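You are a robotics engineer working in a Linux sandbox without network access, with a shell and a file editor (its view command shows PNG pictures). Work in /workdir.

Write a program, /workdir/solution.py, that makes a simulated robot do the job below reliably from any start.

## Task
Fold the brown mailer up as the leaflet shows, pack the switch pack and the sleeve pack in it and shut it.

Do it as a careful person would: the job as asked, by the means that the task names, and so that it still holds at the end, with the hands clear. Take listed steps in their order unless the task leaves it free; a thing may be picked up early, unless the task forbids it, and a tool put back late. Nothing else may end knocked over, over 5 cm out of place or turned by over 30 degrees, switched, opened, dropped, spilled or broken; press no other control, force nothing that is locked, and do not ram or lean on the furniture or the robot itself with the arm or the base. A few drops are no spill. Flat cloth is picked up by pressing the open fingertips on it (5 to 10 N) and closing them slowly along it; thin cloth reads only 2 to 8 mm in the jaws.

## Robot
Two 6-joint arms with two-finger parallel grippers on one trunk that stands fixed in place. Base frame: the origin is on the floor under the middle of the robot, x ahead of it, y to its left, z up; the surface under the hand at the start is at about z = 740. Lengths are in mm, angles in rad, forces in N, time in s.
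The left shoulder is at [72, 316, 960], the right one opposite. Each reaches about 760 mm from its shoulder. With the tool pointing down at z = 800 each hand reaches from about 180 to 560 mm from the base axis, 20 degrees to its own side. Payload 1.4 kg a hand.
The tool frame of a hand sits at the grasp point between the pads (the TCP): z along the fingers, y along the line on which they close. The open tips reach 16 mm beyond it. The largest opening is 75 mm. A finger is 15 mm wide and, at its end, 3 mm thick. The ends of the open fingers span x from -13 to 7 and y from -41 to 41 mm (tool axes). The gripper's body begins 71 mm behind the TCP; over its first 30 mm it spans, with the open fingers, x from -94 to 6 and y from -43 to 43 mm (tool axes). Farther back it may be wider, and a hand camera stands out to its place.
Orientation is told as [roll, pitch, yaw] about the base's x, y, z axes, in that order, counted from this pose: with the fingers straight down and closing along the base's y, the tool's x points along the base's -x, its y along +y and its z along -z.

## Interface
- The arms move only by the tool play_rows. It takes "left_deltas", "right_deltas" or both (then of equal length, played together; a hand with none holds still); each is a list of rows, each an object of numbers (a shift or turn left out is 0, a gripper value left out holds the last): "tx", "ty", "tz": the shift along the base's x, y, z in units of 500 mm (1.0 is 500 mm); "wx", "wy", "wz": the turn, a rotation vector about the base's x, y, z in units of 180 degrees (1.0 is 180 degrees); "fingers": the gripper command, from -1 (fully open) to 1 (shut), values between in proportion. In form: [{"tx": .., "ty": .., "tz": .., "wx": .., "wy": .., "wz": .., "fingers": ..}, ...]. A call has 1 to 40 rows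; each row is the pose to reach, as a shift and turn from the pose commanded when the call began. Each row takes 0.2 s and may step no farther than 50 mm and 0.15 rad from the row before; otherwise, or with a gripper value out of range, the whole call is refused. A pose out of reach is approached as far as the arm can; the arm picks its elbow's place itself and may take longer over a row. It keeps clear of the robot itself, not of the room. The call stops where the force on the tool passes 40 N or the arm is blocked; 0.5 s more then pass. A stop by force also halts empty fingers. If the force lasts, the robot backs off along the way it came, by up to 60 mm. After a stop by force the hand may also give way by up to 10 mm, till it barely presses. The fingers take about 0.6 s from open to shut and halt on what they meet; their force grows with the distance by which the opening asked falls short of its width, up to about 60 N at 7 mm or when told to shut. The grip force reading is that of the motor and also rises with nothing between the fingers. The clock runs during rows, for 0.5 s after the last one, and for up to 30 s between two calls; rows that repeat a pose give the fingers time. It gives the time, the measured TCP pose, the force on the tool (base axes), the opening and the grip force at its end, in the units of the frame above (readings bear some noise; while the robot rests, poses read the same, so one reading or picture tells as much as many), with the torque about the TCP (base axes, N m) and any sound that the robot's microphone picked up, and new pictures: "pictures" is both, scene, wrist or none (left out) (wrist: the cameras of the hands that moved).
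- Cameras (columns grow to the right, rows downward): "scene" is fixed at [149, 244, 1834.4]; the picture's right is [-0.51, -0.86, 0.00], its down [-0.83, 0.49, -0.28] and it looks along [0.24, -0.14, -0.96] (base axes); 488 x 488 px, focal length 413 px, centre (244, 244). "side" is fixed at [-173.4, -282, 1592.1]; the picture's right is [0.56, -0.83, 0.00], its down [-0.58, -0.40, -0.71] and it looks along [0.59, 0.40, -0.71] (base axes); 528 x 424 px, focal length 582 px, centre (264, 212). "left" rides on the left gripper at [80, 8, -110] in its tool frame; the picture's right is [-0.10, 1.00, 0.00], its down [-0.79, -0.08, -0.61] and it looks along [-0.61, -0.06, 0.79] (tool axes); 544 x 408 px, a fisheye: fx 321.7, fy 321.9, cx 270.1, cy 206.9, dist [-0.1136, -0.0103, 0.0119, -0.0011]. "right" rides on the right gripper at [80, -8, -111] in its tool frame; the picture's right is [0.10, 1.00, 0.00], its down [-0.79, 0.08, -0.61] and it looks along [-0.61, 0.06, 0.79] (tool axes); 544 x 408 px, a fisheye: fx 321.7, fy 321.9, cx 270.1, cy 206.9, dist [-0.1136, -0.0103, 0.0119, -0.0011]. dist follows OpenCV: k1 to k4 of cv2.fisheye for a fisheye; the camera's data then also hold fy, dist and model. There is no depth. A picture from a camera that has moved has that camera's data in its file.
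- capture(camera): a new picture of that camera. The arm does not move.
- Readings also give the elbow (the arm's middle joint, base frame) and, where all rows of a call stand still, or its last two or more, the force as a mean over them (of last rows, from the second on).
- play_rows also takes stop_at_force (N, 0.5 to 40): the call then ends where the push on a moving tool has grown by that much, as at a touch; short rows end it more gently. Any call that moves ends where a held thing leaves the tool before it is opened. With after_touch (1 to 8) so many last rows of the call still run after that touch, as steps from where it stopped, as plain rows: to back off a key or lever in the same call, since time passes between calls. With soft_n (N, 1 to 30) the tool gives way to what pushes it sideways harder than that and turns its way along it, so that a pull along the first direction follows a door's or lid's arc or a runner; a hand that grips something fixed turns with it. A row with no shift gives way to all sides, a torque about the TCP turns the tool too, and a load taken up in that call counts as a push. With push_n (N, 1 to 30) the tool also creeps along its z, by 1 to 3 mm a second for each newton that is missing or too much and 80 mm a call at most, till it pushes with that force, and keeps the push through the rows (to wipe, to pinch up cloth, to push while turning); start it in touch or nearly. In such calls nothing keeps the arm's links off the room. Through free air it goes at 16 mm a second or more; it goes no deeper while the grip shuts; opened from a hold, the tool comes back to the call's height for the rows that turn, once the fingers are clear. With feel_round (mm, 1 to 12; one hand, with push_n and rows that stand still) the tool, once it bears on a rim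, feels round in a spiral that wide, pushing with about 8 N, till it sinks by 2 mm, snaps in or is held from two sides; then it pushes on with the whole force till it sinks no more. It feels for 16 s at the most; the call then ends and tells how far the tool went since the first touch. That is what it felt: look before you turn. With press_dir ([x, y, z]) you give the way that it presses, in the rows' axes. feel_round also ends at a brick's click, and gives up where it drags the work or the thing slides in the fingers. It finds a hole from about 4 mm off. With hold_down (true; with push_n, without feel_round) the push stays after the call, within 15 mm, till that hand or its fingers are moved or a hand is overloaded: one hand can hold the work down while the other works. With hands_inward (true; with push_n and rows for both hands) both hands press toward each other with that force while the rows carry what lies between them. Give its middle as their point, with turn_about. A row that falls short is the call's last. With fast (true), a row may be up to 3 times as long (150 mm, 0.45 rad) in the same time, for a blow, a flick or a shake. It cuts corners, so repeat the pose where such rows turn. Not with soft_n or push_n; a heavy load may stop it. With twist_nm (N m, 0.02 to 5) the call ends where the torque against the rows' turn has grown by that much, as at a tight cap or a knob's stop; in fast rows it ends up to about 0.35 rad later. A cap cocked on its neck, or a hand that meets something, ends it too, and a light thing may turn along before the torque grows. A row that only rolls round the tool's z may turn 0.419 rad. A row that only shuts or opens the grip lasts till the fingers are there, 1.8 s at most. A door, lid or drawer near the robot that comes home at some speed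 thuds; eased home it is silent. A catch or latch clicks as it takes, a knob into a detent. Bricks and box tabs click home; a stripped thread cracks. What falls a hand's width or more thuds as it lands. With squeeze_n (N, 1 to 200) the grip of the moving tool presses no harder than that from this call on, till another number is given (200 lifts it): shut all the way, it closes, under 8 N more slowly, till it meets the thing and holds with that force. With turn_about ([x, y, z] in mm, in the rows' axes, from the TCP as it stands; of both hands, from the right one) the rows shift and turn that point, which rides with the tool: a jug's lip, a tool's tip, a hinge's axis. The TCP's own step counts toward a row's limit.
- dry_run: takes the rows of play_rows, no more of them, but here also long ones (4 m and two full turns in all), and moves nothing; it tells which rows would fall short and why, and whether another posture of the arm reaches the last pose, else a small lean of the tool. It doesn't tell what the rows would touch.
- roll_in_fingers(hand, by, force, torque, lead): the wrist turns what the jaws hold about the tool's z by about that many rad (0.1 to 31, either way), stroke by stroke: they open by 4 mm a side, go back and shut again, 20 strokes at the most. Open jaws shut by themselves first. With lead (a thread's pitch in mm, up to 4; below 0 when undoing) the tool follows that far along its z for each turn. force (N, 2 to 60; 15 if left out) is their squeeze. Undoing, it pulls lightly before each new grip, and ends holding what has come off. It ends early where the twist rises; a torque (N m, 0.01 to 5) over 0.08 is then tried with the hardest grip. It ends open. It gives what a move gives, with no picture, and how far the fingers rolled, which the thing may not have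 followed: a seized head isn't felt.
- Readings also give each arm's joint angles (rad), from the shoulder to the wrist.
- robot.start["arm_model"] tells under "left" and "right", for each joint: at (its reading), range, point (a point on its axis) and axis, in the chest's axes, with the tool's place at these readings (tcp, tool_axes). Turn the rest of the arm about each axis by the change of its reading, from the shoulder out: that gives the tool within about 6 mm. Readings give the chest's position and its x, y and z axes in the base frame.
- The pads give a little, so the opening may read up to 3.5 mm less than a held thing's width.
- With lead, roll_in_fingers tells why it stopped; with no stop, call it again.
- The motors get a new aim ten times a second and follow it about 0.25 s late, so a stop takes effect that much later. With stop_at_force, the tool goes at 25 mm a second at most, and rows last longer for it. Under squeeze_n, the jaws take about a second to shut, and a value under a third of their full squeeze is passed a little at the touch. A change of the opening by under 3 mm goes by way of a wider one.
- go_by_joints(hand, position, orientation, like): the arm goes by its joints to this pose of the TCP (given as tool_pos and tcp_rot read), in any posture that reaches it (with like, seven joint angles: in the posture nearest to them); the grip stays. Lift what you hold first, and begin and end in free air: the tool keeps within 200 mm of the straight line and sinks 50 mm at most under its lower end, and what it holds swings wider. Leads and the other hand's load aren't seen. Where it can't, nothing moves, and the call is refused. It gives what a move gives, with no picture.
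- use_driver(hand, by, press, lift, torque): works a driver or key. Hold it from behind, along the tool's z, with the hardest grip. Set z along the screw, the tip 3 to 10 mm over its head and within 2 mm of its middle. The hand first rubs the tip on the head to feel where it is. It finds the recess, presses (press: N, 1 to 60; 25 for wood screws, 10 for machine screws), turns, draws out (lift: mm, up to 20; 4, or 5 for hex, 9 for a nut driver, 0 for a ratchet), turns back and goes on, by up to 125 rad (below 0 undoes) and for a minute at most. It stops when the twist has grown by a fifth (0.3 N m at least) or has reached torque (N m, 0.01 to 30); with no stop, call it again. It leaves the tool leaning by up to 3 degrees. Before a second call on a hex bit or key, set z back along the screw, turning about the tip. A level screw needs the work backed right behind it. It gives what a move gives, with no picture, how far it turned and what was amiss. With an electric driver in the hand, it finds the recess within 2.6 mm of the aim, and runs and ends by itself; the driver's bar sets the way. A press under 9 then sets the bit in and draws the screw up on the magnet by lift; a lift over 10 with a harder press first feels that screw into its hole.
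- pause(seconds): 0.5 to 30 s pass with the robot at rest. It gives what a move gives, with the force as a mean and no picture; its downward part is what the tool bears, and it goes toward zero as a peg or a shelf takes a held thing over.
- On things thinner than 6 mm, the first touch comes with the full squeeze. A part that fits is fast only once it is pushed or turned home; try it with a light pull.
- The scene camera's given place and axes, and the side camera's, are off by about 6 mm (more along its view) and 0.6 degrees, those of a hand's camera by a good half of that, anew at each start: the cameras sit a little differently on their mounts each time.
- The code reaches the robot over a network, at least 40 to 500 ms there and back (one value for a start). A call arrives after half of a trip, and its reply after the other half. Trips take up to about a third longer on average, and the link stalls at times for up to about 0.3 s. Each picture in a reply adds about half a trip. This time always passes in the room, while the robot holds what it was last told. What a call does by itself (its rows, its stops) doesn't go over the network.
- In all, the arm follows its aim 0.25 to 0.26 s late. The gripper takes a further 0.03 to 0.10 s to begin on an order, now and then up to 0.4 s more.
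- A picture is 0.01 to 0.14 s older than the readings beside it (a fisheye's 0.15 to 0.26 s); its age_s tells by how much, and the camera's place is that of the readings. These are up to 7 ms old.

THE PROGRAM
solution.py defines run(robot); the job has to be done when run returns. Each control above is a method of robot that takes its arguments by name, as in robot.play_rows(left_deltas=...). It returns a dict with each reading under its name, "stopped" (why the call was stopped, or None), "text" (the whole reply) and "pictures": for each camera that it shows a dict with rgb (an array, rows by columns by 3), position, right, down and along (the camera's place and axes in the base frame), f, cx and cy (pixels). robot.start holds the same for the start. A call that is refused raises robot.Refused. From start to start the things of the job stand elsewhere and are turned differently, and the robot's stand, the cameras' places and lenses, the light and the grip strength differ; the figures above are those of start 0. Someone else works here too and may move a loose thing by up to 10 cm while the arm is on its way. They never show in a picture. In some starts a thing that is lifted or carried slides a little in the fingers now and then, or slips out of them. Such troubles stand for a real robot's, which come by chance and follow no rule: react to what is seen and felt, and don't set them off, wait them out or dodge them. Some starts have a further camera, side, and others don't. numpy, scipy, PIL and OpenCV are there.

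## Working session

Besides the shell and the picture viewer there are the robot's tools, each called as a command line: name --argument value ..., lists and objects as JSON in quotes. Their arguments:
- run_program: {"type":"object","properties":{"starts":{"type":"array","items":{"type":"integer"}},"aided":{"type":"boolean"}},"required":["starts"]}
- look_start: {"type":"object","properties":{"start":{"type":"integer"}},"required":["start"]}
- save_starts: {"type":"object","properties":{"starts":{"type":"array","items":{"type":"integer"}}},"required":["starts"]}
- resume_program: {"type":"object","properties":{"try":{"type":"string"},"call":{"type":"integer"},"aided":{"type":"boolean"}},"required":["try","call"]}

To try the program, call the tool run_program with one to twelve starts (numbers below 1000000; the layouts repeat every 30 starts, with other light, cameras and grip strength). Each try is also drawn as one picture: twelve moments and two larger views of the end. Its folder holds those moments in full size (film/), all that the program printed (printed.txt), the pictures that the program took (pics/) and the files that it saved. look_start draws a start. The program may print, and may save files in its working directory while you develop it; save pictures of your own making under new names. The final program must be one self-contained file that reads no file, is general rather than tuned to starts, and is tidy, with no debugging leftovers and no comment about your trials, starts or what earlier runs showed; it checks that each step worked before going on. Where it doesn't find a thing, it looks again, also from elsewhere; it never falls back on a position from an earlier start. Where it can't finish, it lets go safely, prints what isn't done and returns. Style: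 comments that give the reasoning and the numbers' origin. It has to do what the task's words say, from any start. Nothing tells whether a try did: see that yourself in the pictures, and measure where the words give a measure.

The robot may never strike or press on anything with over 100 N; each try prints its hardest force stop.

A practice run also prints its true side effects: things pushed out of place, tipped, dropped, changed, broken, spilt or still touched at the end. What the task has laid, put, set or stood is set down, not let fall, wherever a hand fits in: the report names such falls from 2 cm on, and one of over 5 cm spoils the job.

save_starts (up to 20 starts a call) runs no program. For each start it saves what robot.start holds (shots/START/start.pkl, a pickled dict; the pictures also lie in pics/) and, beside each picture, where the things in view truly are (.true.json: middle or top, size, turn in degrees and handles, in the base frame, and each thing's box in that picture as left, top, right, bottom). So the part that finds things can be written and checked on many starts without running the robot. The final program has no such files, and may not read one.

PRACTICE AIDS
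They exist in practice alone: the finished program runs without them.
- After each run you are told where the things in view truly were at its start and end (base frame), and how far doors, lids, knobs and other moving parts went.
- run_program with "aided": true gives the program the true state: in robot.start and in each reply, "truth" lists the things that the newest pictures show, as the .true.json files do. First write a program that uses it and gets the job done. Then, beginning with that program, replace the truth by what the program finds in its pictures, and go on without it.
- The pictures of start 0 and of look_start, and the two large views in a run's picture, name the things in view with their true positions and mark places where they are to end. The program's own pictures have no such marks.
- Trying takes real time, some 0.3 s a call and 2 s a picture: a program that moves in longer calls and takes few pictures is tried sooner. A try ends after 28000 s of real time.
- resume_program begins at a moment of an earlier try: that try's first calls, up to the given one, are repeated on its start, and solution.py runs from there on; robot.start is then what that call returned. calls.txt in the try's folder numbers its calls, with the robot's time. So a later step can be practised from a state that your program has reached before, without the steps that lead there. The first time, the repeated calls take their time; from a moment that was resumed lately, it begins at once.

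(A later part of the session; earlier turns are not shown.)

```bash
cd /workdir; ls; wc -l src/*.py dev/*.py
```

```text
__pycache__
dev
pics
runs
shots
solution.py
src
start0
  126 src/a_kin.py
  100 src/b_model.py
  303 src/c_world.py
  227 src/d_rig.py
   58 src/e_setup.py
   71 dev/dbg.py
    7 dev/e5.py
   30 dev/e6.py
   20 dev/e7.py
   26 dev/e8.py
   26 dev/e9.py
   56 dev/h.py
   11 dev/j.py
   10 dev/mont.py
   44 dev/q.py
   37 dev/v.py
 1152 total
```

```bash
cd /workdir; cat src/a_kin.py src/b_model.py
```

```text
import time
import os
import re
os.environ.setdefault("OPENBLAS_NUM_THREADS", "1")
import numpy as np
import cv2
from scipy import ndimage, optimize
from scipy.spatial.transform import Rotation as Rot

TABLE = 740.0
HANDS = ("left", "right")
SIGN = {"left": 1.0, "right": -1.0}
DOWN = np.diag([-1.0, 1.0, -1.0])      # tool axes with the fingers straight down
X, Y, Z = np.eye(3)
rad, deg = np.radians, np.degrees


def unit(v):
    v = np.asarray(v, float)
    return v / np.linalg.norm(v)


def turn(axis, degrees):
    """Rotation matrix about an axis."""
    return cv2.Rodrigues(unit(axis) * rad(float(degrees)))[0]


def rotvec(R):
    return Rot.from_matrix(R).as_rotvec()


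def from_rotvec(w):
    return cv2.Rodrigues(np.array(w, float))[0]


def pose(R=None, p=(0, 0, 0)):
    T = np.eye(4)
    if R is not None:
        T[:3, :3] = R
    T[:3, 3] = p
    return T


def inv(T):
    return pose(T[:3, :3].T, -T[:3, :3].T @ T[:3, 3])


def apply(T, pts):
    return np.asarray(pts, float) @ T[:3, :3].T + T[:3, 3]


def between(A, B, s):
    return pose(from_rotvec(s * rotvec(B[:3, :3] @ A[:3, :3].T)) @ A[:3, :3], A[:3, 3] + s * (B[:3, 3] - A[:3, 3]))


LIMITS = np.array([[-2.58, 3.01], [-1.53, 2.05], [0.035, 3.05], [-1.535, 1.535], [0.035, 3.106], [-2.059, 2.059]])


def joints_for(hand, T):
    """The six joint angles that put the TCP at T (elbow up), or None out of reach."""
    s = SIGN[hand]
    x, z = T[:3, 0], T[:3, 2]
    w = T[:3, 3] - 166.3 * z - 44.0 * x - (60.0, 300.0 * s, 960.0)
    a = np.arctan2(w[1], w[0])
    ahead, side = np.array([np.cos(a), np.sin(a), 0]), np.array([-np.sin(a), np.cos(a), 0])
    pitch = np.arctan2(-z[2], z @ ahead)
    swing = np.arcsin(np.clip(z @ side, -1, 1))
    r, h = w @ ahead - 20 - 74 * np.cos(pitch), w[2] + 74 * np.sin(pitch)
    d, fore = np.hypot(r, h), np.hypot(245, 60)
    if d > 264 + fore - 1 or d < 40:
        return None
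    q2 = np.arctan2(r, h) - np.arccos((264 ** 2 + d * d - fore ** 2) / (2 * 264 * d))
    q3 = np.arccos((d * d - 264 ** 2 - fore ** 2) / (2 * 264 * fore)) + np.arctan2(60, 245)
    x0 = -np.sin(pitch) * ahead - np.cos(pitch) * Z
    roll = np.arctan2(np.cross(x0, x) @ z, x0 @ x)
    return np.array([-s * a, q2, q3, pitch + np.pi / 2 - q2 - q3, np.pi / 2 + s * swing, -s * roll])


def chain(hand, q):
    """Frames of the six joints and the TCP for these joint angles."""
    s = SIGN[hand]
    steps = (((60, 300 * s, 960), -s * Z * q[0]), ((20, 0, 0), Y * q[1]), ((0, 0, 264), Y * (q[2] - np.pi / 2)),
             ((245, 0, 60), Y * q[3]), ((74, 0, 0), s * Z * (q[4] - np.pi / 2)), ((0, 0, 0), -s * X * q[5]),
             ((166.3, 0, -44), Y * np.pi / 2))
    T, frames = np.eye(4), []
    for p, w in steps:
        T = T @ pose(from_rotvec(w), p)
        frames.append(T)
    return frames


def read_pose(reply, hand):
    return pose(Rot.from_euler("xyz", reply[hand + "_tcp_rot"]).as_matrix() @ DOWN, reply[hand + "_tool_pos"])


def read_joints(reply, hand):
    return np.delete(np.array(reply[hand + "_joint angles"], float), 2)


TIP = np.array([0.0, 0.0, 16.0])
STIFF = np.array([80, 80, 80, 10, 10, 10.0])
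DRAG = rad([0.27, 0.68, 0.5, 0.4, 0.46, 0.43])
SAG = np.array([0, 0, 0.04, 0, 0.08, 0])
MASSES = ((1, 1.47, (0, 0, 132)), (2, 0.98, (120, 0, 55)), (3, 0.47, (60, 0, 50)), (4, 0.4, (0, 0, 0)),
          (5, 0.7, (70, 0, 0)))


def joint_axes(hand, links):
    s = SIGN[hand]
    return (np.array([T[:3, :3] @ a for T, a in zip(links, (-s * Z, Y, Y, Y, s * Z, -s * X))]),
            np.array([T[:3, 3] for T in links[:6]]))


def jacobian(hand, links, point):
    """Metres that a point of the tool goes for each radian of each joint (6 x 3)."""
    axes, origins = joint_axes(hand, links)
    return np.cross(axes, point - origins) / 1000


def weight_torques(hand, links):
    axes, origins = joint_axes(hand, links)
    out = np.zeros(6)
    for k, mass, centre in MASSES:
        arm = apply(links[k], centre) - origins[:k + 1]
        out[:k + 1] += 9.81e-3 * mass * (axes[:k + 1, 0] * arm[:, 1] - axes[:k + 1, 1] * arm[:, 0])
    return out


HALF = 1.5


def _mirror(points):
    return [(-u, v) for u, v in reversed(points)]


def _flip(points):
    return [(u, -v) for u, v in reversed(points)]


def _panels():
    ear = [(90, 59.7), (138, 59.7), (142.3, 64), (142.3, 100), (117.5, 114), (90, 115.8)]
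    wing = [(82, 121), (93, 123), (105, 130), (117, 142.3), (134, 166), (134, 202), (82, 221)]
    inner = [(220.5, 20), (223, 21), (223, 39), (220.5, 40), (220.5, 51), (161.1, 53.5)]
    tuck = [(77.5, 227), (77.5, 262), (74.8, 272), (67.5, 279.3), (57.5, 282)]
    front = [(4, -107.4), (9, -111), (11, -117.4), (90, -117.4), (90, -56.5)]

    def box(u0, u1, v0, v1):
        return [(u0, v0), (u1, v0), (u1, v1), (u0, v1)]
    out = {"floor": (None, (0, 0), X, box(-93.2, 93.2, -56.5, 56.5)),
           "front": ("floor", (0, -56.5), -X, front + _mirror(front)),
           "back": ("floor", (0, 56.5), X, box(-90, 90, 56.5, 117.4)),
           "lid": ("back", (0, 117.4), X, box(-82, 82, 117.4, 227)),
           "tuck": ("lid", (0, 227), X, tuck + _mirror(tuck))}
    for s, tag in ((1, "R"), (-1, "L")):
        for name, parent, u, outline in (
                ("fear", "front", 90, _flip(ear)), ("bear", "back", 90, ear), ("wing", "lid", 82, wing),
                ("outer", "floor", 93.2, box(93.2, 154.2, -58, 58)),
                ("top", "outer" + tag, 154.2, box(154.2, 161.1, -53.5, 53.5)),
                ("inner", "top" + tag, 161.1, _flip(inner) + inner)):
            out[name + tag] = (parent, (s * u, 0), -s * Y, outline if s > 0 else _mirror(outline))
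    return out


PANELS = _panels()
NAMES = list(PANELS)
SLOTS = [[(s * 87 + a, t * 30 + b) for a, b in ((-2.2, -12), (-2.2, 12), (2.2, 12), (2.2, -12))]
         for s in (1, -1) for t in (1, -1)]


def _labels():
    im = np.full((1200, 1200), 255, np.uint8)
    for i, outline in [(i, p[3]) for i, p in enumerate(PANELS.values())] + [(255, s) for s in SLOTS]:
        cv2.fillPoly(im, [np.round((np.array(outline) + 300) * 2).astype(np.int32)], i)
    return im


LABELS = _labels()


def panel_at(uv):
    k = np.clip(np.nan_to_num(uv + 300) * 2 + 0.5, 0, 1199).astype(int)
    return LABELS[k[..., 1], k[..., 0]]


def _rim():
    rows = []
    for i, outline in [(i, p[3]) for i, p in enumerate(PANELS.values())] + [(0, s) for s in SLOTS]:
        pts = np.array(outline, float)
        for a, b in zip(pts, np.roll(pts, -1, 0)):
            n, t = int(round(np.linalg.norm(b - a) / 5)), unit(b - a)
            for k in range(n):
                p = a + (b - a) * (k + 0.5) / n
                other = panel_at(p + 1.0 * np.array([t[1], -t[0]]))
                if other == 255 or other > i and PANELS[NAMES[other]][0] == NAMES[i]:
                    rows.append((i, other, *p, 0, *t, 0))
    rows = np.array(rows)
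    return rows[:, 0].astype(int), rows[:, 1].astype(int), rows[:, 2:5], rows[:, 5:8]


RIM_PANEL, RIM_NEXT, RIM_AT, RIM_ALONG = _rim()


def frames(M, angles):
    out = {}
    for name, (parent, at, axis, _) in PANELS.items():
        if parent is None:
            out[name] = M
        else:
            R, p = from_rotvec(axis * rad(angles.get(name, 0.0))), np.array([*at, 0.0])
            out[name] = out[parent] @ pose(R, p - R @ p)
    return out


def hand_solids(opening):
    def slab(z, x0, x1, y0, y1):
        return [(x, y, z) for x in (x0, x1) for y in (y0, y1)]
    cuts = ((16, -5, 2.5), (-15, -26, 5.5), (-38, -45, 14), (-55, -70, 21), (-66, -94, 21), (-75, -94, 21))
    out = []
    for s in (1, -1):
        rings = [slab(z, x, 6, s * opening / 2, s * (opening / 2 + t)) for z, x, t in cuts]
        out += [a + b for a, b in zip(rings, rings[1:])]
    out += [slab(-68, -94, 6, -43, 43) + slab(-101, -94, 6, -43, 43),
            slab(-101, -74, -14, -30, 30) + slab(-200, -74, -14, -30, 30),
            slab(-112, -14, 80, -12, 12) + slab(-126, -14, 80, -12, 12),
            slab(-100, 74, 108, -21, 21) + slab(-138, 74, 108, -21, 21)]
    return np.array(out, float)
```

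```bash
cd /workdir; cat src/d_rig.py src/e_setup.py
```

```text
class Trouble(Exception):
    """A step did not work."""


def arm_solids(hand, links):
    """Boxes round the upper arm, the forearm and the wrist."""
    def block(T, xs, ys, zs):
        return apply(T, [(x, y, z) for x in xs for y in ys for z in zs])
    return [block(links[1], (-40, 40), (-45, 45), (-40, 305)), block(links[2], (-40, 280), (-40, 40), (20, 100)),
            block(links[3], (-35, 108), (-38, 38), (-35, 100)), block(links[4], (-32, 70), (-32, 32), (-32, 40))]


class Arm:
    """One arm: its last readings and the pose that it was last told."""

    def __init__(self, hand, world, start):
        self.hand, self.world = hand, world
        self.told = read_pose(start, hand)
        self.lag = np.zeros(6)
        self.trim = np.zeros(6)
        self.force = np.zeros(3)
        self.read(start)
        self.goal = self.now()

    def read(self, reply):
        self.q = read_joints(reply, self.hand)
        self.opening = reply[self.hand + "_opening"]
        self.felt = np.array(reply[self.hand + "_ft_force"], float)

    def strain(self):
        q = joints_for(self.hand, self.told)
        return np.zeros(6) if q is None else q - self.q

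    def now(self):
        return self.world.tool(self.hand, self.q, self.strain())

    def tip(self):
        return apply(self.now(), TIP)

    def miss(self):
        return self.tip() - apply(self.goal, TIP)

    def solids(self):
        return list(apply(self.now(), hand_solids(self.opening))) + arm_solids(self.hand, chain(self.hand, self.q))

    def room(self, T):
        """How far (rad) the joints stay from their ends at this pose; below 0 out of reach."""
        q = self.world.true_joints(self.hand, T)
        if q is None:
            return -1.0
        q = q - rad(self.world.x[World.AT[self.hand]][:6])
        return min((q - LIMITS[:, 0]).min(), (LIMITS[:, 1] - q).min())

    def order(self, T, force):
        """The pose to command so that the tool comes to T and pushes with this force."""
        q, before = self.world.true_joints(self.hand, T), self.world.true_joints(self.hand, self.goal)
        if q is None:
            raise Trouble(f"the {self.hand} hand can't reach {T[:3, 3].round()}")
        if before is not None:
            self.lag = np.clip(self.lag + (q - before) / rad(0.15), -1, 1)
        links = chain(self.hand, q)
        J = jacobian(self.hand, links, apply(T, TIP))
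        bend = J @ force / STIFF
        # The robot calls the arm blocked when it trails its command by some 12 cm: push less than that takes.
        bend /= max(1, np.linalg.norm(bend @ J) / 0.1)
        strain = bend + SAG * weight_torques(self.hand, links) / STIFF + DRAG * self.lag
        self.goal, self.force = T, np.array(force, float)
        q = self.world.reading_for(self.hand, q, strain) + strain + self.trim
        inside = np.clip(q, LIMITS[:, 0] + 0.02, LIMITS[:, 1] - 0.02)
        if abs(inside - q).max() > 0.12:
            raise Trouble(f"the {self.hand} arm can't take the posture {q.round(2)} for {T[:3, 3].round()}")
        return chain(self.hand, inside)[-1]

    def line(self, *stops, speed=80.0):
        """Rows (pose, force, opening) that take the fingertip straight from stop to stop at this speed (mm/s)."""
        rows, A, before = [], self.goal @ pose(None, TIP), self.force
        for stop in stops:
            stop = stop if isinstance(stop, dict) else {"to": stop}
            B = stop["to"] @ pose(None, TIP) if "to" in stop else A
            force = np.array(stop.get("force", (0, 0, 0)), float)
            step = stop.get("speed", speed) * 0.2
            n = int(np.ceil(max(stop.get("rows", 1), np.linalg.norm(B[:3, 3] - A[:3, 3]) / step,
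                                np.linalg.norm(rotvec(B[:3, :3] @ A[:3, :3].T)) / 0.11,
                                np.linalg.norm(force - before) / 4)))
            rows += [(between(A, B, k / n) @ pose(None, -TIP), before + (force - before) * k / n, stop.get("open"))
                     for k in range(1, n + 1)]
            A, before = B, force
        return rows

    def swing(self, T, opening=None):
        """Rows for a long move through free air, straight in the joints so that all of it is in reach."""
        a, b = self.world.true_joints(self.hand, self.goal), self.world.true_joints(self.hand, T)
        if a is None or b is None:
            raise Trouble(f"the {self.hand} hand can't reach {T[:3, 3].round()}")
        base = T @ inv(chain(self.hand, b)[-1])
        low = min(apply(self.goal, TIP)[2], apply(T, TIP)[2])
        rows, last = [], self.goal
        for s in np.linspace(0, 1, 201)[1:]:
            P = base @ chain(self.hand, a + s * (b - a))[-1]
            if (s == 1 or np.linalg.norm(P[:3, 3] - last[:3, 3]) > 33
                    or np.trace(P[:3, :3] @ last[:3, :3].T) < 1 + 2 * np.cos(0.11)):
                last = P.copy()
                P[2, 3] += max(0, low - apply(P, TIP)[2])
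                rows.append((P if self.room(P) > 0.02 else last, np.zeros(3), opening))
        return rows


class Rig:
    """The robot, seen through the calibration."""

    def __init__(self, robot):
        self.robot, self.world = robot, World()
        self.arms = {h: Arm(h, self.world, robot.start) for h in HANDS}
        self.left, self.right = self.arms.values()
        self.fixed = [c for c in ("scene", "side") if c in robot.start["pictures"]]
        self.given_mount = {h: inv(read_pose(robot.start, h)) @ View(h, robot.start["pictures"][h]).given
                            for h in HANDS}
        self.world.mount = dict(self.given_mount)
        self.heard = ""

    def play(self, plans, **options):
        """Play the rows of one arm or of both ({arm: rows}); the shorter plan waits at its end."""
        count = max(len(rows) for rows in plans.values())
        before = {arm: (arm.goal, arm.force, arm.lag) for arm in plans}
        try:
            steps = [{arm: (arm.order(T, force), opening) for arm, plan in plans.items()
                      for T, force, opening in [plan[min(k, len(plan) - 1)]]} for k in range(count)]
        except Trouble:
            for arm in plans:
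                arm.goal, arm.force, arm.lag = before[arm]
            raise
        held = {arm: (arm.told, None) for arm in self.arms.values() if arm not in plans}
        for _ in range(4):
            steps, why = self._play_steps(steps, options)
            if not why:
                return
            # A fingertip that skips on the table trips the force limit for an instant; that drops the
            # commands of both hands. With no load left, the rest of the move is taken up again.
            if "limit" not in why or max(np.linalg.norm(arm.felt) for arm in self.arms.values()) > 25:
                break
            steps = [{**{arm: (arm.told, None) for arm in plans}, **held}] + [{**held, **step} for step in steps]
        for arm in self.arms.values():
            arm.goal, arm.force, arm.lag = arm.now(), np.zeros(3), np.zeros(6)
        raise Trouble(why)

    def _play_steps(self, steps, options):
        """Send the commands in calls of 40 rows; gives those that are left after a stop, and its reason."""
        fine, last = [], {arm: arm.told for arm in steps[0]}
        for step in steps:
            parts = int(np.ceil(max(max(np.linalg.norm(T[:3, 3] - last[a][:3, 3]) / 49, 0.5,
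                                        np.linalg.norm(rotvec(T[:3, :3] @ last[a][:3, :3].T)) / 0.147)
                                    for a, (T, _) in step.items())))
            fine += [{a: (between(last[a], T, j / parts), opening) for a, (T, opening) in step.items()}
                     for j in range(1, parts + 1)]
            last = {a: T for a, (T, _) in step.items()}
        for k in range(0, len(fine), 40):
            why = self._send(fine[k:k + 40], options)
            if why:
                row = re.search(r"row (\d+)", why)
                return fine[k + (max(int(row[1]) - 2, 0) if row else 0):], why
        return [], None

    def _send(self, steps, options):
        call = {}
        for arm in steps[0]:
            rows = call[arm.hand + "_deltas"] = []
            for T, opening in (step[arm] for step in steps):
                change = np.r_[(T[:3, 3] - arm.told[:3, 3]) / 500, rotvec(T[:3, :3] @ arm.told[:3, :3].T) / np.pi]
                rows.append(dict(zip(("tx", "ty", "tz", "wx", "wy", "wz"), map(float, change))))
                if opening is not None:
                    rows[-1]["fingers"] = float(1 - opening / 37.5)
        reply = self.robot.play_rows(**call, **options)
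        self.heard += reply["text"]
        why = reply["stopped"] or next((line for line in reply["text"].split("\n") if "out of reach" in line), None)
        for arm in self.arms.values():
            arm.read(reply)
            if reply["stopped"] or why and arm in steps[-1]:
                arm.told = read_pose(reply, arm.hand)
            elif arm in steps[-1]:
                arm.told = steps[-1][arm][0]
        return why

    def move(self, arm, *stops, speed=80.0, **options):
        self.play({arm: arm.line(*stops, speed=speed)}, **options)

    def swing(self, arm, T, opening=None):
        self.play({arm: arm.swing(T, opening)})

    def settle(self, *arms, within=1.0):
        """Nudge free arms on till their fingertips are where they should be."""
        for _ in range(3):
            off = [arm for arm in arms if np.linalg.norm(arm.miss()) > within]
            if not off:
                break
            for arm in off:
                short = self.world.true_joints(arm.hand, arm.goal) - self.world.true_joints(arm.hand, arm.now())
                lag = np.clip(arm.lag + short / rad(0.15), -1, 1)
                arm.trim = np.clip(arm.trim + short * (0.8 - 0.2 * abs(lag - arm.lag)), -0.02, 0.02)
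                arm.lag = lag
            self.play({arm: [(arm.goal, arm.force, None)] for arm in off})

    def view(self, name):
        view = View(name, self.robot.capture(camera=name)["pictures"][name])
        if name in HANDS:
            arm = self.arms[name]
            q = joints_for(name, view.given @ inv(self.given_mount[name]))
            arm.q = arm.q if q is None else q
            view.joints, view.strain = arm.q, arm.strain()
        view.T = self.world.camera(view)
        for arm in self.arms.values():
            if arm.hand == name:
                view.hide(self.world.mount[name], hand_solids(arm.opening)[:11], 5)
            else:
                view.hide(view.T, arm.solids(), 6 if name in HANDS else 3)
        return view

    def look(self, *cameras, **options):
        self.views = [self.view(name) for name in cameras]
        return self.world.fit(self.views, **options)


def grip_pose(point, yaw=0.0, lean=0.0, spin=0.0, at=TIP):
    """The tool pose with its point `at` on `point`: spun about the fingers, which then lean towards `yaw`."""
    R = turn(Z, yaw) @ turn(Y, -lean) @ turn(Z, spin) @ DOWN
    return pose(R, point - R @ at)


class Setup(Rig):
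    def rest_pose(self, arm):
        s = SIGN[arm.hand]
        return grip_pose((300, s * 400, 920), s * 10, 15)

    def park(self, *arms, opening=None):
        self.play({arm: arm.swing(self.rest_pose(arm), opening) for arm in arms or self.arms.values()})

    def find_mailer(self):
        self.park(opening=75)
        self.views = [self.view(name) for name in self.fixed]
        score, *place = find_blank(self.views[0], self.views[0].T)
        if score < 0.6:
            raise Trouble("the flat mailer is not to be seen")
        self.world["x"], self.world["y"], self.world["yaw"] = place
        self.world.fit(self.views[:1], rounds=10)
        self.overview = self.views

    def seat_camera(self, arm):
        """Find how the hand's camera sits on its mount from where it sees the two open fingertips."""
        view, mount = self.view(arm.hand), self.given_mount[arm.hand]
        tips = finger_tips(view, mount, 75)
        if tips is None:
            return False
        model = [(5, s * 38.5, 15.5) for s in (1, -1)]
        fit = optimize.least_squares(lambda d: (view.project(mount @ pose(None, d), model) - tips).ravel(), np.zeros(3))
        if abs(fit.fun).max() > 2 or abs(fit.x).max() > 16:
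            return False
        self.world.mount[arm.hand] = mount @ pose(None, fit.x)
        self.views = [view]
        return True

    def calibrate(self, arm):
        s, world = SIGN[arm.hand], self.world
        middle = apply(world.ground(), (0, 45, 0))
        away = middle - (60, 300 * s, TABLE)
        bearing = deg(np.arctan2(away[1], away[0]))
        seated = False
        for back, height, yaw, lean, spin in ((20, 110, 0, 15, 0), (30, 70, 0, 10, 70), (0, 60, -50, 40, 30),
                                              (-40, 60, 0, 45, 0), (20, 60, 45, 35, -50), (60, 50, 0, 0, -75)):
            for more in range(0, 40, 4):
                T = grip_pose(middle - (back + more) * unit(away) + height * Z, bearing + s * yaw, lean + more, s * spin)
                if arm.room(T) > 0.2:
                    break
            self.swing(arm, T, 0 if seated else 75)
            if seated:
                share = self.look(arm.hand, rounds=10)
            elif self.seat_camera(arm):
                seated, share = True, world.fit(self.views, rounds=12)
            else:
                continue
            self.report("cal", share)
        if not seated:
            raise Trouble(f"the {arm.hand} hand's camera does not show its fingertips")
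        arm.goal = arm.now()
        self.park(arm)
```

```bash
cd /workdir; cat dev/h.py dev/e9.py dev/dbg.py dev/q.py
```

```text
def bench(s): return s.world.ground() @ pose(turn(Z,90))
def at(s,x,y,h,yaw=0,lean=0,spin=0,at=TIP,B=None): return (bench(s) if B is None else B) @ grip_pose(np.array([x,y,h],float),yaw,lean,spin,at)
def fb(s,*f): return bench(s)[:3,:3]@np.array(f,float)
def show(s,tag,*cams):
    for c in cams: s.view(c)
    G=bench(s)
    s.report(tag,*["%s%s f%s"%(h[0],ii(apply(inv(G),a.tip())),ii(a.felt@G[:3,:3])) for h,a in s.arms.items() if a.tip()[2]<900 and (h in cams or not set(cams)&set(HANDS))])
def ii(v): return "("+",".join("%d"%round(x) for x in v)+")"
def low_corner(R,opening=0,d=-Z):
    c=np.array([(x,y*(opening/2+2),16) for x in (-5,6) for y in (1,-1)]); h=c@R.T@d
    return c[h>h.max()-0.3].mean(0)
def on(s,x,y,h,yaw=0,lean=0,spin=0,opening=0,B=None):
    return at(s,x,y,h,yaw,lean,spin,low_corner(grip_pose(np.zeros(3),yaw,lean,spin)[:3,:3],opening),B)
def shift(T,*d): return pose(None,np.array(d,float).ravel())@T
def brief(s,tag,a,*names,cams=None):
    for c in cams or [a.hand]: s.view(c)
    tr=dict(s.robot.truth); s.report(tag,quiet=True)
    print(tag,ii(apply(inv(bench(s)),a.tip())),*["%s=%s"%(n,tr.get(n)) for n in names],end="; ")
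def hold(s,a,x,y,yaw,lean,spin,F=15,op=75,up=25):
    H=lambda h:on(s,x,y,h,yaw,lean,spin,op)
    s.swing(a,H(up),op); s.move(a,dict(to=H(12),speed=120),H(3),dict(force=(0,0,-F)),speed=35)
def lift(s,a,*d): s.move(a,dict(force=(0,0,0)),shift(a.goal,fb(s,*d)),speed=150)
def put(s,p,R,op=None,at=TIP): return bench(s)@pose(R,np.array(p,float)-R@(at if op is None else low_corner(R,op)))
def ori(yaw,lean,spin): return grip_pose(np.zeros(3),yaw,lean,spin)[:3,:3]
def pry(s,a,name,hx,hy,yaw,r,spin,top,tilt=0,lean=5,F=4.2,op=50):
    d=turn(Z,yaw)@X; H=np.array([hx,hy,0.]); O=turn(np.cross(Z,d),-lean)@turn(d,tilt)@ori(yaw,0,spin)
    def A(t,r=r,F=F,T=0.3,**k):
        c,n=np.cos(rad(t)),np.sin(rad(t)); out=-c*d+n*Z; e=rad(max(t-22,0))
        return dict(to=put(s,H+r*out-1.5*d,O,op),force=fb(s,*(F*(d*np.cos(e)-Z*np.sin(e))+T*(n*d+c*Z))),**k)
    s.swing(a,A(20,r+14)["to"],op)
    for k in range(4):
        s.move(a,A(20,r+14,0,0),A(0,r+5,0,0),A(0,r+5,0,-2.5),A(0,r,4,-2.5),A(0,T=-1.5,rows=3),*[A(t) for t in np.arange(4,top+1,4)],speed=80)
        brief(s,"pry",a,name); s.move(a,A(top-8,r+14,0,0)); brief(s,"off",a,name,"M")
        if s.last[name]>3: return
    raise Trouble("pry")
def twist(s,wall,a,e,phi,flip=1,u=100,r=26,back=0,off=0):
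    g=1 if wall=="back" else -1; ear=("bear" if g>0 else "fear")+"L"
    F=s.world.panels(**{wall:a,ear:e})
    z=np.array([np.cos(rad(phi)),-g*np.sin(rad(phi)),0]); O=np.c_[np.cross(Z,z),Z,z]
    if O[1,0]*g*flip>0: O=O*[-1,-1,1]
    return shift(F[ear]@pose(O,np.array([-u,g*(56.5+r),0])-O@TIP),F[wall][:3,:3]@(-back*z+off*Z))
def drag(s,x0,y0=0,span=175,n=2):
    L,R=s.left,s.right; w=s.world; G=pose(None,(x0,y0,TABLE))
    for k in range(n):
        B=bench(s); down={}; go={}
        for a in (L,R):
            g=SIGN[a.hand]; p=apply(B,(0,g*span,3)); d=(apply(G,(0,g*span,3))-p)/0.58
            T=grip_pose(p+Z,-g*60,20,g*10); F=3.3*unit(d)-5*Z
            down[a]=a.swing(shift(T,0,0,20),0); go[a]=(T,d,F)
        s.play(down)
        s.play({a:a.line(dict(to=T,speed=35),dict(force=-5*Z),dict(force=F),dict(to=shift(T,d),force=F,rows=10),dict(force=F,rows=2),dict(force=-3*Z,rows=2),speed=200) for a,(T,d,F) in go.items()})
        s.play({a:a.line(shift(a.goal,0,0,60),speed=150) for a in (L,R)})
        w.expect(x=(x0,12),y=(y0,12),yaw=(-90,5))
        s.report("look",s.look("scene",rounds=10),s.look("left","right",rounds=10))
def relook(s,mm=3,cams=("left","right"),**k):
    s.world.loosen(mm); s.world.expect(**k); s.report("look",s.look(*cams,rounds=10))
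def run(robot):
    s,tag=begin(robot,Setup)
    L,R=s.left,s.right; w=s.world
    if tag=="back":
        w.expect(x=(400,12),y=(-25,12),yaw=(-83,5),back=(83,4),lid=(0,2),wingL=(2,4))
        s.report("look",s.look("scene",rounds=10),s.look("left","right",rounds=10))
        lift(s,L,0,60,30)
        drag(s,420,-15,n=1); drag(s,437,0,n=1)
        hold(s,R,0,-163,90,35,0,18); relook(s,2); s.check("moved")
        pry(s,L,"fearL",-82,90,-90,52.3,90,44); relook(s,1,fearL=(12,8)); s.check("pried")
    E=lambda a:np.interp(a,(0,20,90),(42,42,10)); W=lambda a,**k:twist(s,"front",a,E(a),37,-1,r=32,**k)
    s.swing(L,shift(W(0,back=60,off=10),0,0,20),28); s.move(L,W(0,back=60,off=4),W(0,off=4),speed=40); brief(s,"in",L,"fearL","front","M")
    s.move(L,dict(to=W(0),open=0,rows=3),dict(rows=2)); brief(s,"grip",L,"fearL","front","M"); print(L.opening)
    t0=0
    for top in (45,92):
        s.move(L,*[dict(to=W(t),force=(0,0,-7)) for t in np.linspace(t0,top,8)]); t0=top; brief(s,"a%d"%top,L,"front","fearL","M",cams=["side","left"]); print(L.opening)
    s.move(L,*[dict(to=W(t),force=(0,0,-(t-45)/7)) for t in np.linspace(t0,45,8)]); s.move(L,dict(open=28,rows=3),W(45,back=80))
    relook(s,6,front=(42,6),fearL=(15,8)); s.check("front1")
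    a0=w["front"]; E=lambda a:np.interp(a,(43,90,146),(20,0,-22)); W=lambda a,**k:twist(s,"front",a,E(a),40,1,r=32,**k)
    lift(s,L,0,30,60); s.swing(L,shift(W(a0,back=75,off=10),0,0,40),28)
    s.move(L,W(a0,back=75,off=10),W(a0,off=6),speed=40); brief(s,"in2",L,"fearL","front","M")
    s.move(L,dict(to=W(a0),open=0,rows=3),dict(rows=2)); t0=a0
    for top in (100,125,147):
        s.move(L,*[dict(to=W(t),force=(0,0,-9)) for t in np.linspace(t0,top,6)]); t0=top; brief(s,"b%d"%top,L,"front","fearL","M",cams=["side","left"]); print(L.opening)
    s.move(L,*[dict(to=W(t),force=(0,0,-(t-83)/7)) for t in np.linspace(t0,83,12)]); s.move(L,dict(open=28,rows=3),W(83,back=80))
    relook(s,6,front=(83,6),fearL=(5,8)); s.check("front")

import pickle, os, traceback, glob, copy
np.set_printoptions(precision=1, suppress=True, linewidth=200)
SHORT={"front wall":"front","back wall":"back","lid":"lid","tuck flap":"tuck"}
for _a,_b in (("left","L"),("right","R")):
    for _c,_d in (("front ear","fear"),("back ear","bear"),("lid wing","wing"),("outer wall","outer"),("wall top","top"),("inner wall","inner")): SHORT[_a+" "+_c]=_d+_b
class Logged:
    def __init__(s, robot):
        s._r = robot; s.start = robot.start; s.Refused = robot.Refused; s.n=0; s.truth={}; s.t=0
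    def __getattr__(s, n):
        if n.startswith("_"): raise AttributeError(n)
        f = getattr(s._r, n)
        def g(**k):
            r = f(**k); s.n+=1; s.t=r.get("t",s.t)
            for l in r["text"].split("\n"):
                if l and not l.startswith(('t:','left_','right_','chest','truth','taken','stops so')) and 'joints allow' not in l and n!="capture": print("   #",s.n,l[:160])
            if r.get("pictures"):
                for t in r.get("truth",[]):
                    if t["name"][13:] in SHORT: s.truth[SHORT[t["name"][13:]]]=t["now"]
                    if t["name"]=="brown mailer": s.truth["M"]=(*map(int,t["centre"]),int(t["yaw"]),int(t["tilt"]))
                    if t["name"].endswith("pack"): s.__dict__.setdefault("packs",{})[t["name"]]=t
            return r
        return g
class Dev:
    shots=0
    def view(s,name):
        v=super().view(name); s.__dict__.setdefault("fresh",[]).append(v); return v
    def _send(s,steps,options):
        q0={a:a.q.copy() for a in steps[0]}
        try: return super()._send(steps,options)
        finally:
            for a in steps[0]:
                g=s.world.true_joints(a.hand,a.goal); n=s.world.true_joints(a.hand,a.now())
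                if g is None or n is None: continue
                f=lambda v:" ".join("%6.2f"%x for x in v)
                open("joints.txt","a").write("%3d %s %2d | mv %s | strain %s | lag %s | short %s | F %s | felt %s | miss %s | q %s\n"%(s.robot.n,a.hand[0],len(steps),f(deg(a.q-q0[a])),f(deg(a.strain())),f(a.lag),f(deg(g-n)),f(a.force),f(a.felt),f(a.miss()),f(a.q)))
    def report(s,tag,*a,quiet=False):
        w=s.world; tr=s.robot.truth
        line="%d t%d %s %s | %.1f %.1f %.1f %s"%(s.robot.n,s.robot.t,tag," ".join("%.2f"%x if isinstance(x,float) else str(x) for x in a),w["x"],w["y"],w["yaw"]," ".join("%s=%.0f"%(n,w[n]) for n in NAMES[1:] if abs(w[n])>2))
        if tr: line+=" || "+" ".join("%s=%s"%(k,v if k=="M" or abs(v)<5 else round(v)) for k,v in sorted(tr.items()) if k=="M" or abs(v)>=1)
        open("report.txt","a").write(line+"\n")
        if not quiet and tag!="cal" and not QUIET: print(line)
        vs=[]
        for v in s.__dict__.get("fresh",[]):
            u=copy.copy(v); u.soft=None; vs.append(u.__dict__)
        pickle.dump(dict(n=s.robot.n,tag=tag,views=vs,world=dict(w.__dict__),truth=dict(tr),arms={h:(a.now(),a.opening,a.q) for h,a in s.arms.items()}),open("shots.pkl","ab"))
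        s.fresh=[]; s.__dict__.setdefault('last',{}).update(tr); s.robot.truth={}
    def peek(s,tag,*cams):
        for c in cams: s.view(c)
        G=s.world.ground()
        s.report(tag,*["%s%s f%s"%(h[0],apply(inv(G),a.tip()).round().astype(int),(a.felt@G[:3,:3]).round().astype(int)) for h,a in s.arms.items() if a.tip()[2]<900])
    def check(s,tag):
        st={k:v for k,v in s.__dict__.items() if k not in("robot","world","arms","left","right","views","overview","fresh")}
        d=dict(st=st,world=s.world.__dict__,arms={h:{k:v for k,v in a.__dict__.items() if k!="world"} for h,a in s.arms.items()},overview=[v.__dict__ for v in s.__dict__.get("overview",[])])
        r=s.robot.pause(seconds=0.5); d["n"]=s.robot.n; d["tag"]=tag; d["key"]=np.r_[r["t"],r["left_tool_pos"],r["right_tool_pos"]]
        pickle.dump(d,open("ck_%s.pkl"%tag,"wb")); open("report.txt","a").write("CHECKPOINT %s call %d\n"%(tag,s.robot.n))
        open("/workdir/dev/ck.txt","a").write(" ".join(map(str,d["key"]))+" "+os.path.abspath("ck_%s.pkl"%tag)+"\n")
        if not QUIET: print("CHECKPOINT",tag,"call",s.robot.n)
QUIET=False
def begin(robot,cls):
    robot=Logged(robot); C=type("D",(Dev,cls),{}); r=robot.start
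    if r["t"]==0: return C(robot),None
    key=np.r_[r["t"],r["left_tool_pos"],r["right_tool_pos"]]
    e,_,f=min((np.abs(np.array(l.split()[:7],float)-key).sum(),-i,l.split()[7]) for i,l in enumerate(open("/workdir/dev/ck.txt")))
    d=pickle.load(open(f,"rb")); print("resumed",f,"mismatch %.1f"%e)
    s=C.__new__(C); s.__dict__.update(d["st"]); s.robot=robot; robot.n=d["n"]; s.world=World(); s.world.__dict__.update(d["world"]); s.arms={}
    for h in HANDS:
        a=Arm.__new__(Arm); a.__dict__.update(d["arms"][h]); a.world=s.world; a.read(r); s.arms[h]=a
    s.left,s.right=s.arms.values(); s.overview=[]
    for v in d["overview"]: u=View.__new__(View); u.__dict__.update(v); s.overview.append(u)
    return s,d["tag"]
"""offline queries: from q import *"""
import glob
for _f in sorted(glob.glob('/workdir/src/*.py')): exec(open(_f).read())
from scipy.spatial import ConvexHull
np.set_printoptions(precision=2,suppress=True,linewidth=200)
B=pose(None,(415,0,TABLE))
def setB(x,y=0,yaw=0): B[:]=pose(turn(Z,yaw),(x,y,TABLE))
def P(x,y,h,yaw=0,lean=0,spin=0,at=TIP): return B@grip_pose(np.array([x,y,h],float),yaw,lean,spin,np.array(at,float))
_g=np.stack(np.meshgrid(np.arange(-224,224,2.),np.arange(-118,284,2.)),-1).reshape(-1,2); _l=panel_at(_g)
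def card(**ang):
    for k in list(ang):
        if k+"L" in NAMES: ang.setdefault(k+"L",ang[k]); ang.setdefault(k+"R",ang[k])
    return frames(B@pose(turn(Z,-90),(0,0,HALF)),ang)
def sdist(solids,pts):
    return np.array([(pts@(e:=ConvexHull(s).equations)[:,:3].T+e[:,3]).max(1).min() for s in solids])
PART=["f+"]*5+["f-"]*5+["body","wrist","stalk","cam","upper","fore","w1","w2"]
def solids(hand,T,op):
    q=joints_for(hand,T); return list(apply(T,hand_solids(op)))+([] if q is None else arm_solids(hand,chain(hand,q)))
def rm(hand,T):
    q=joints_for(hand,T)
    return -9 if q is None else round(float(min((q-LIMITS[:,0]).min(),(LIMITS[:,1]-q).min())),2)
def _pts(S): return np.concatenate([(s[:,None,None]*t[:,None]+s[None,:,None]*(1-t[:,None])).reshape(-1,3) for s in S for t in [np.linspace(0,.5,6)]])
def clr(hand,T,op=0,lim=15,**ang):
    S=solids(hand,T,op); F=card(**ang); out=["room %s"%rm(hand,T)]
    for i,n in enumerate(NAMES):
        d=sdist(S,apply(F[n],np.c_[_g[_l==i],np.zeros((_l==i).sum())]))-HALF
        if d.min()<lim: out.append("%s:%s%d=%.0f"%(n,PART[d.argmin()],d.argmin()%5,d.min()))
    z=np.array([s[:,2].min()-TABLE for s in S]); z[[0,5]]=99
    if z.min()<lim: out.append("table:%s=%.0f"%(PART[z.argmin()],z.min()))
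    p=_pts(S[:14]+S[16:]); d=np.maximum(p[:,0]-160,np.maximum(830-p[:,2],p[:,2]-900)).min()
    if d<40: out.append("slab=%.0f"%d)
    return " ".join(out)
def hh(TL,opL,TR,opR):
    a,b=solids("left",TL,opL),solids("right",TR,opR); d,e=sdist(a,_pts(b)),sdist(b,_pts(a))
    return "%s/%s %.0f"%(PART[d.argmin()],PART[e.argmin()],min(d.min(),e.min()))
def draw(hands,out='/workdir/dev/a.png',sc=1.0,**ang):
    ims=[]; F=card(**ang)
    for A,o in (([[0,-1,0],[-1,0,0]],(250,200)),([[0,-1,0],[0,0,-1]],(250,330)),([[1,0,0],[0,0,-1]],(220,330))):
        im=np.full((int(360*sc),int(500*sc),3),255,np.uint8); pr=lambda p:((apply(inv(B),p)@np.array(A).T+o)*sc).astype(np.int32)
        for n in NAMES: cv2.polylines(im,[pr(apply(F[n],[(*p,0) for p in PANELS[n][3]]))],True,(30,90,160),1,cv2.LINE_AA)
        for h,T,op in hands:
            for s in solids(h,T,op): cv2.polylines(im,[cv2.convexHull(pr(s))],True,(200,60,0) if h=="left" else (0,140,0),1,cv2.LINE_AA)
        ims.append(im)
    cv2.imwrite(out,np.hstack(ims))
```

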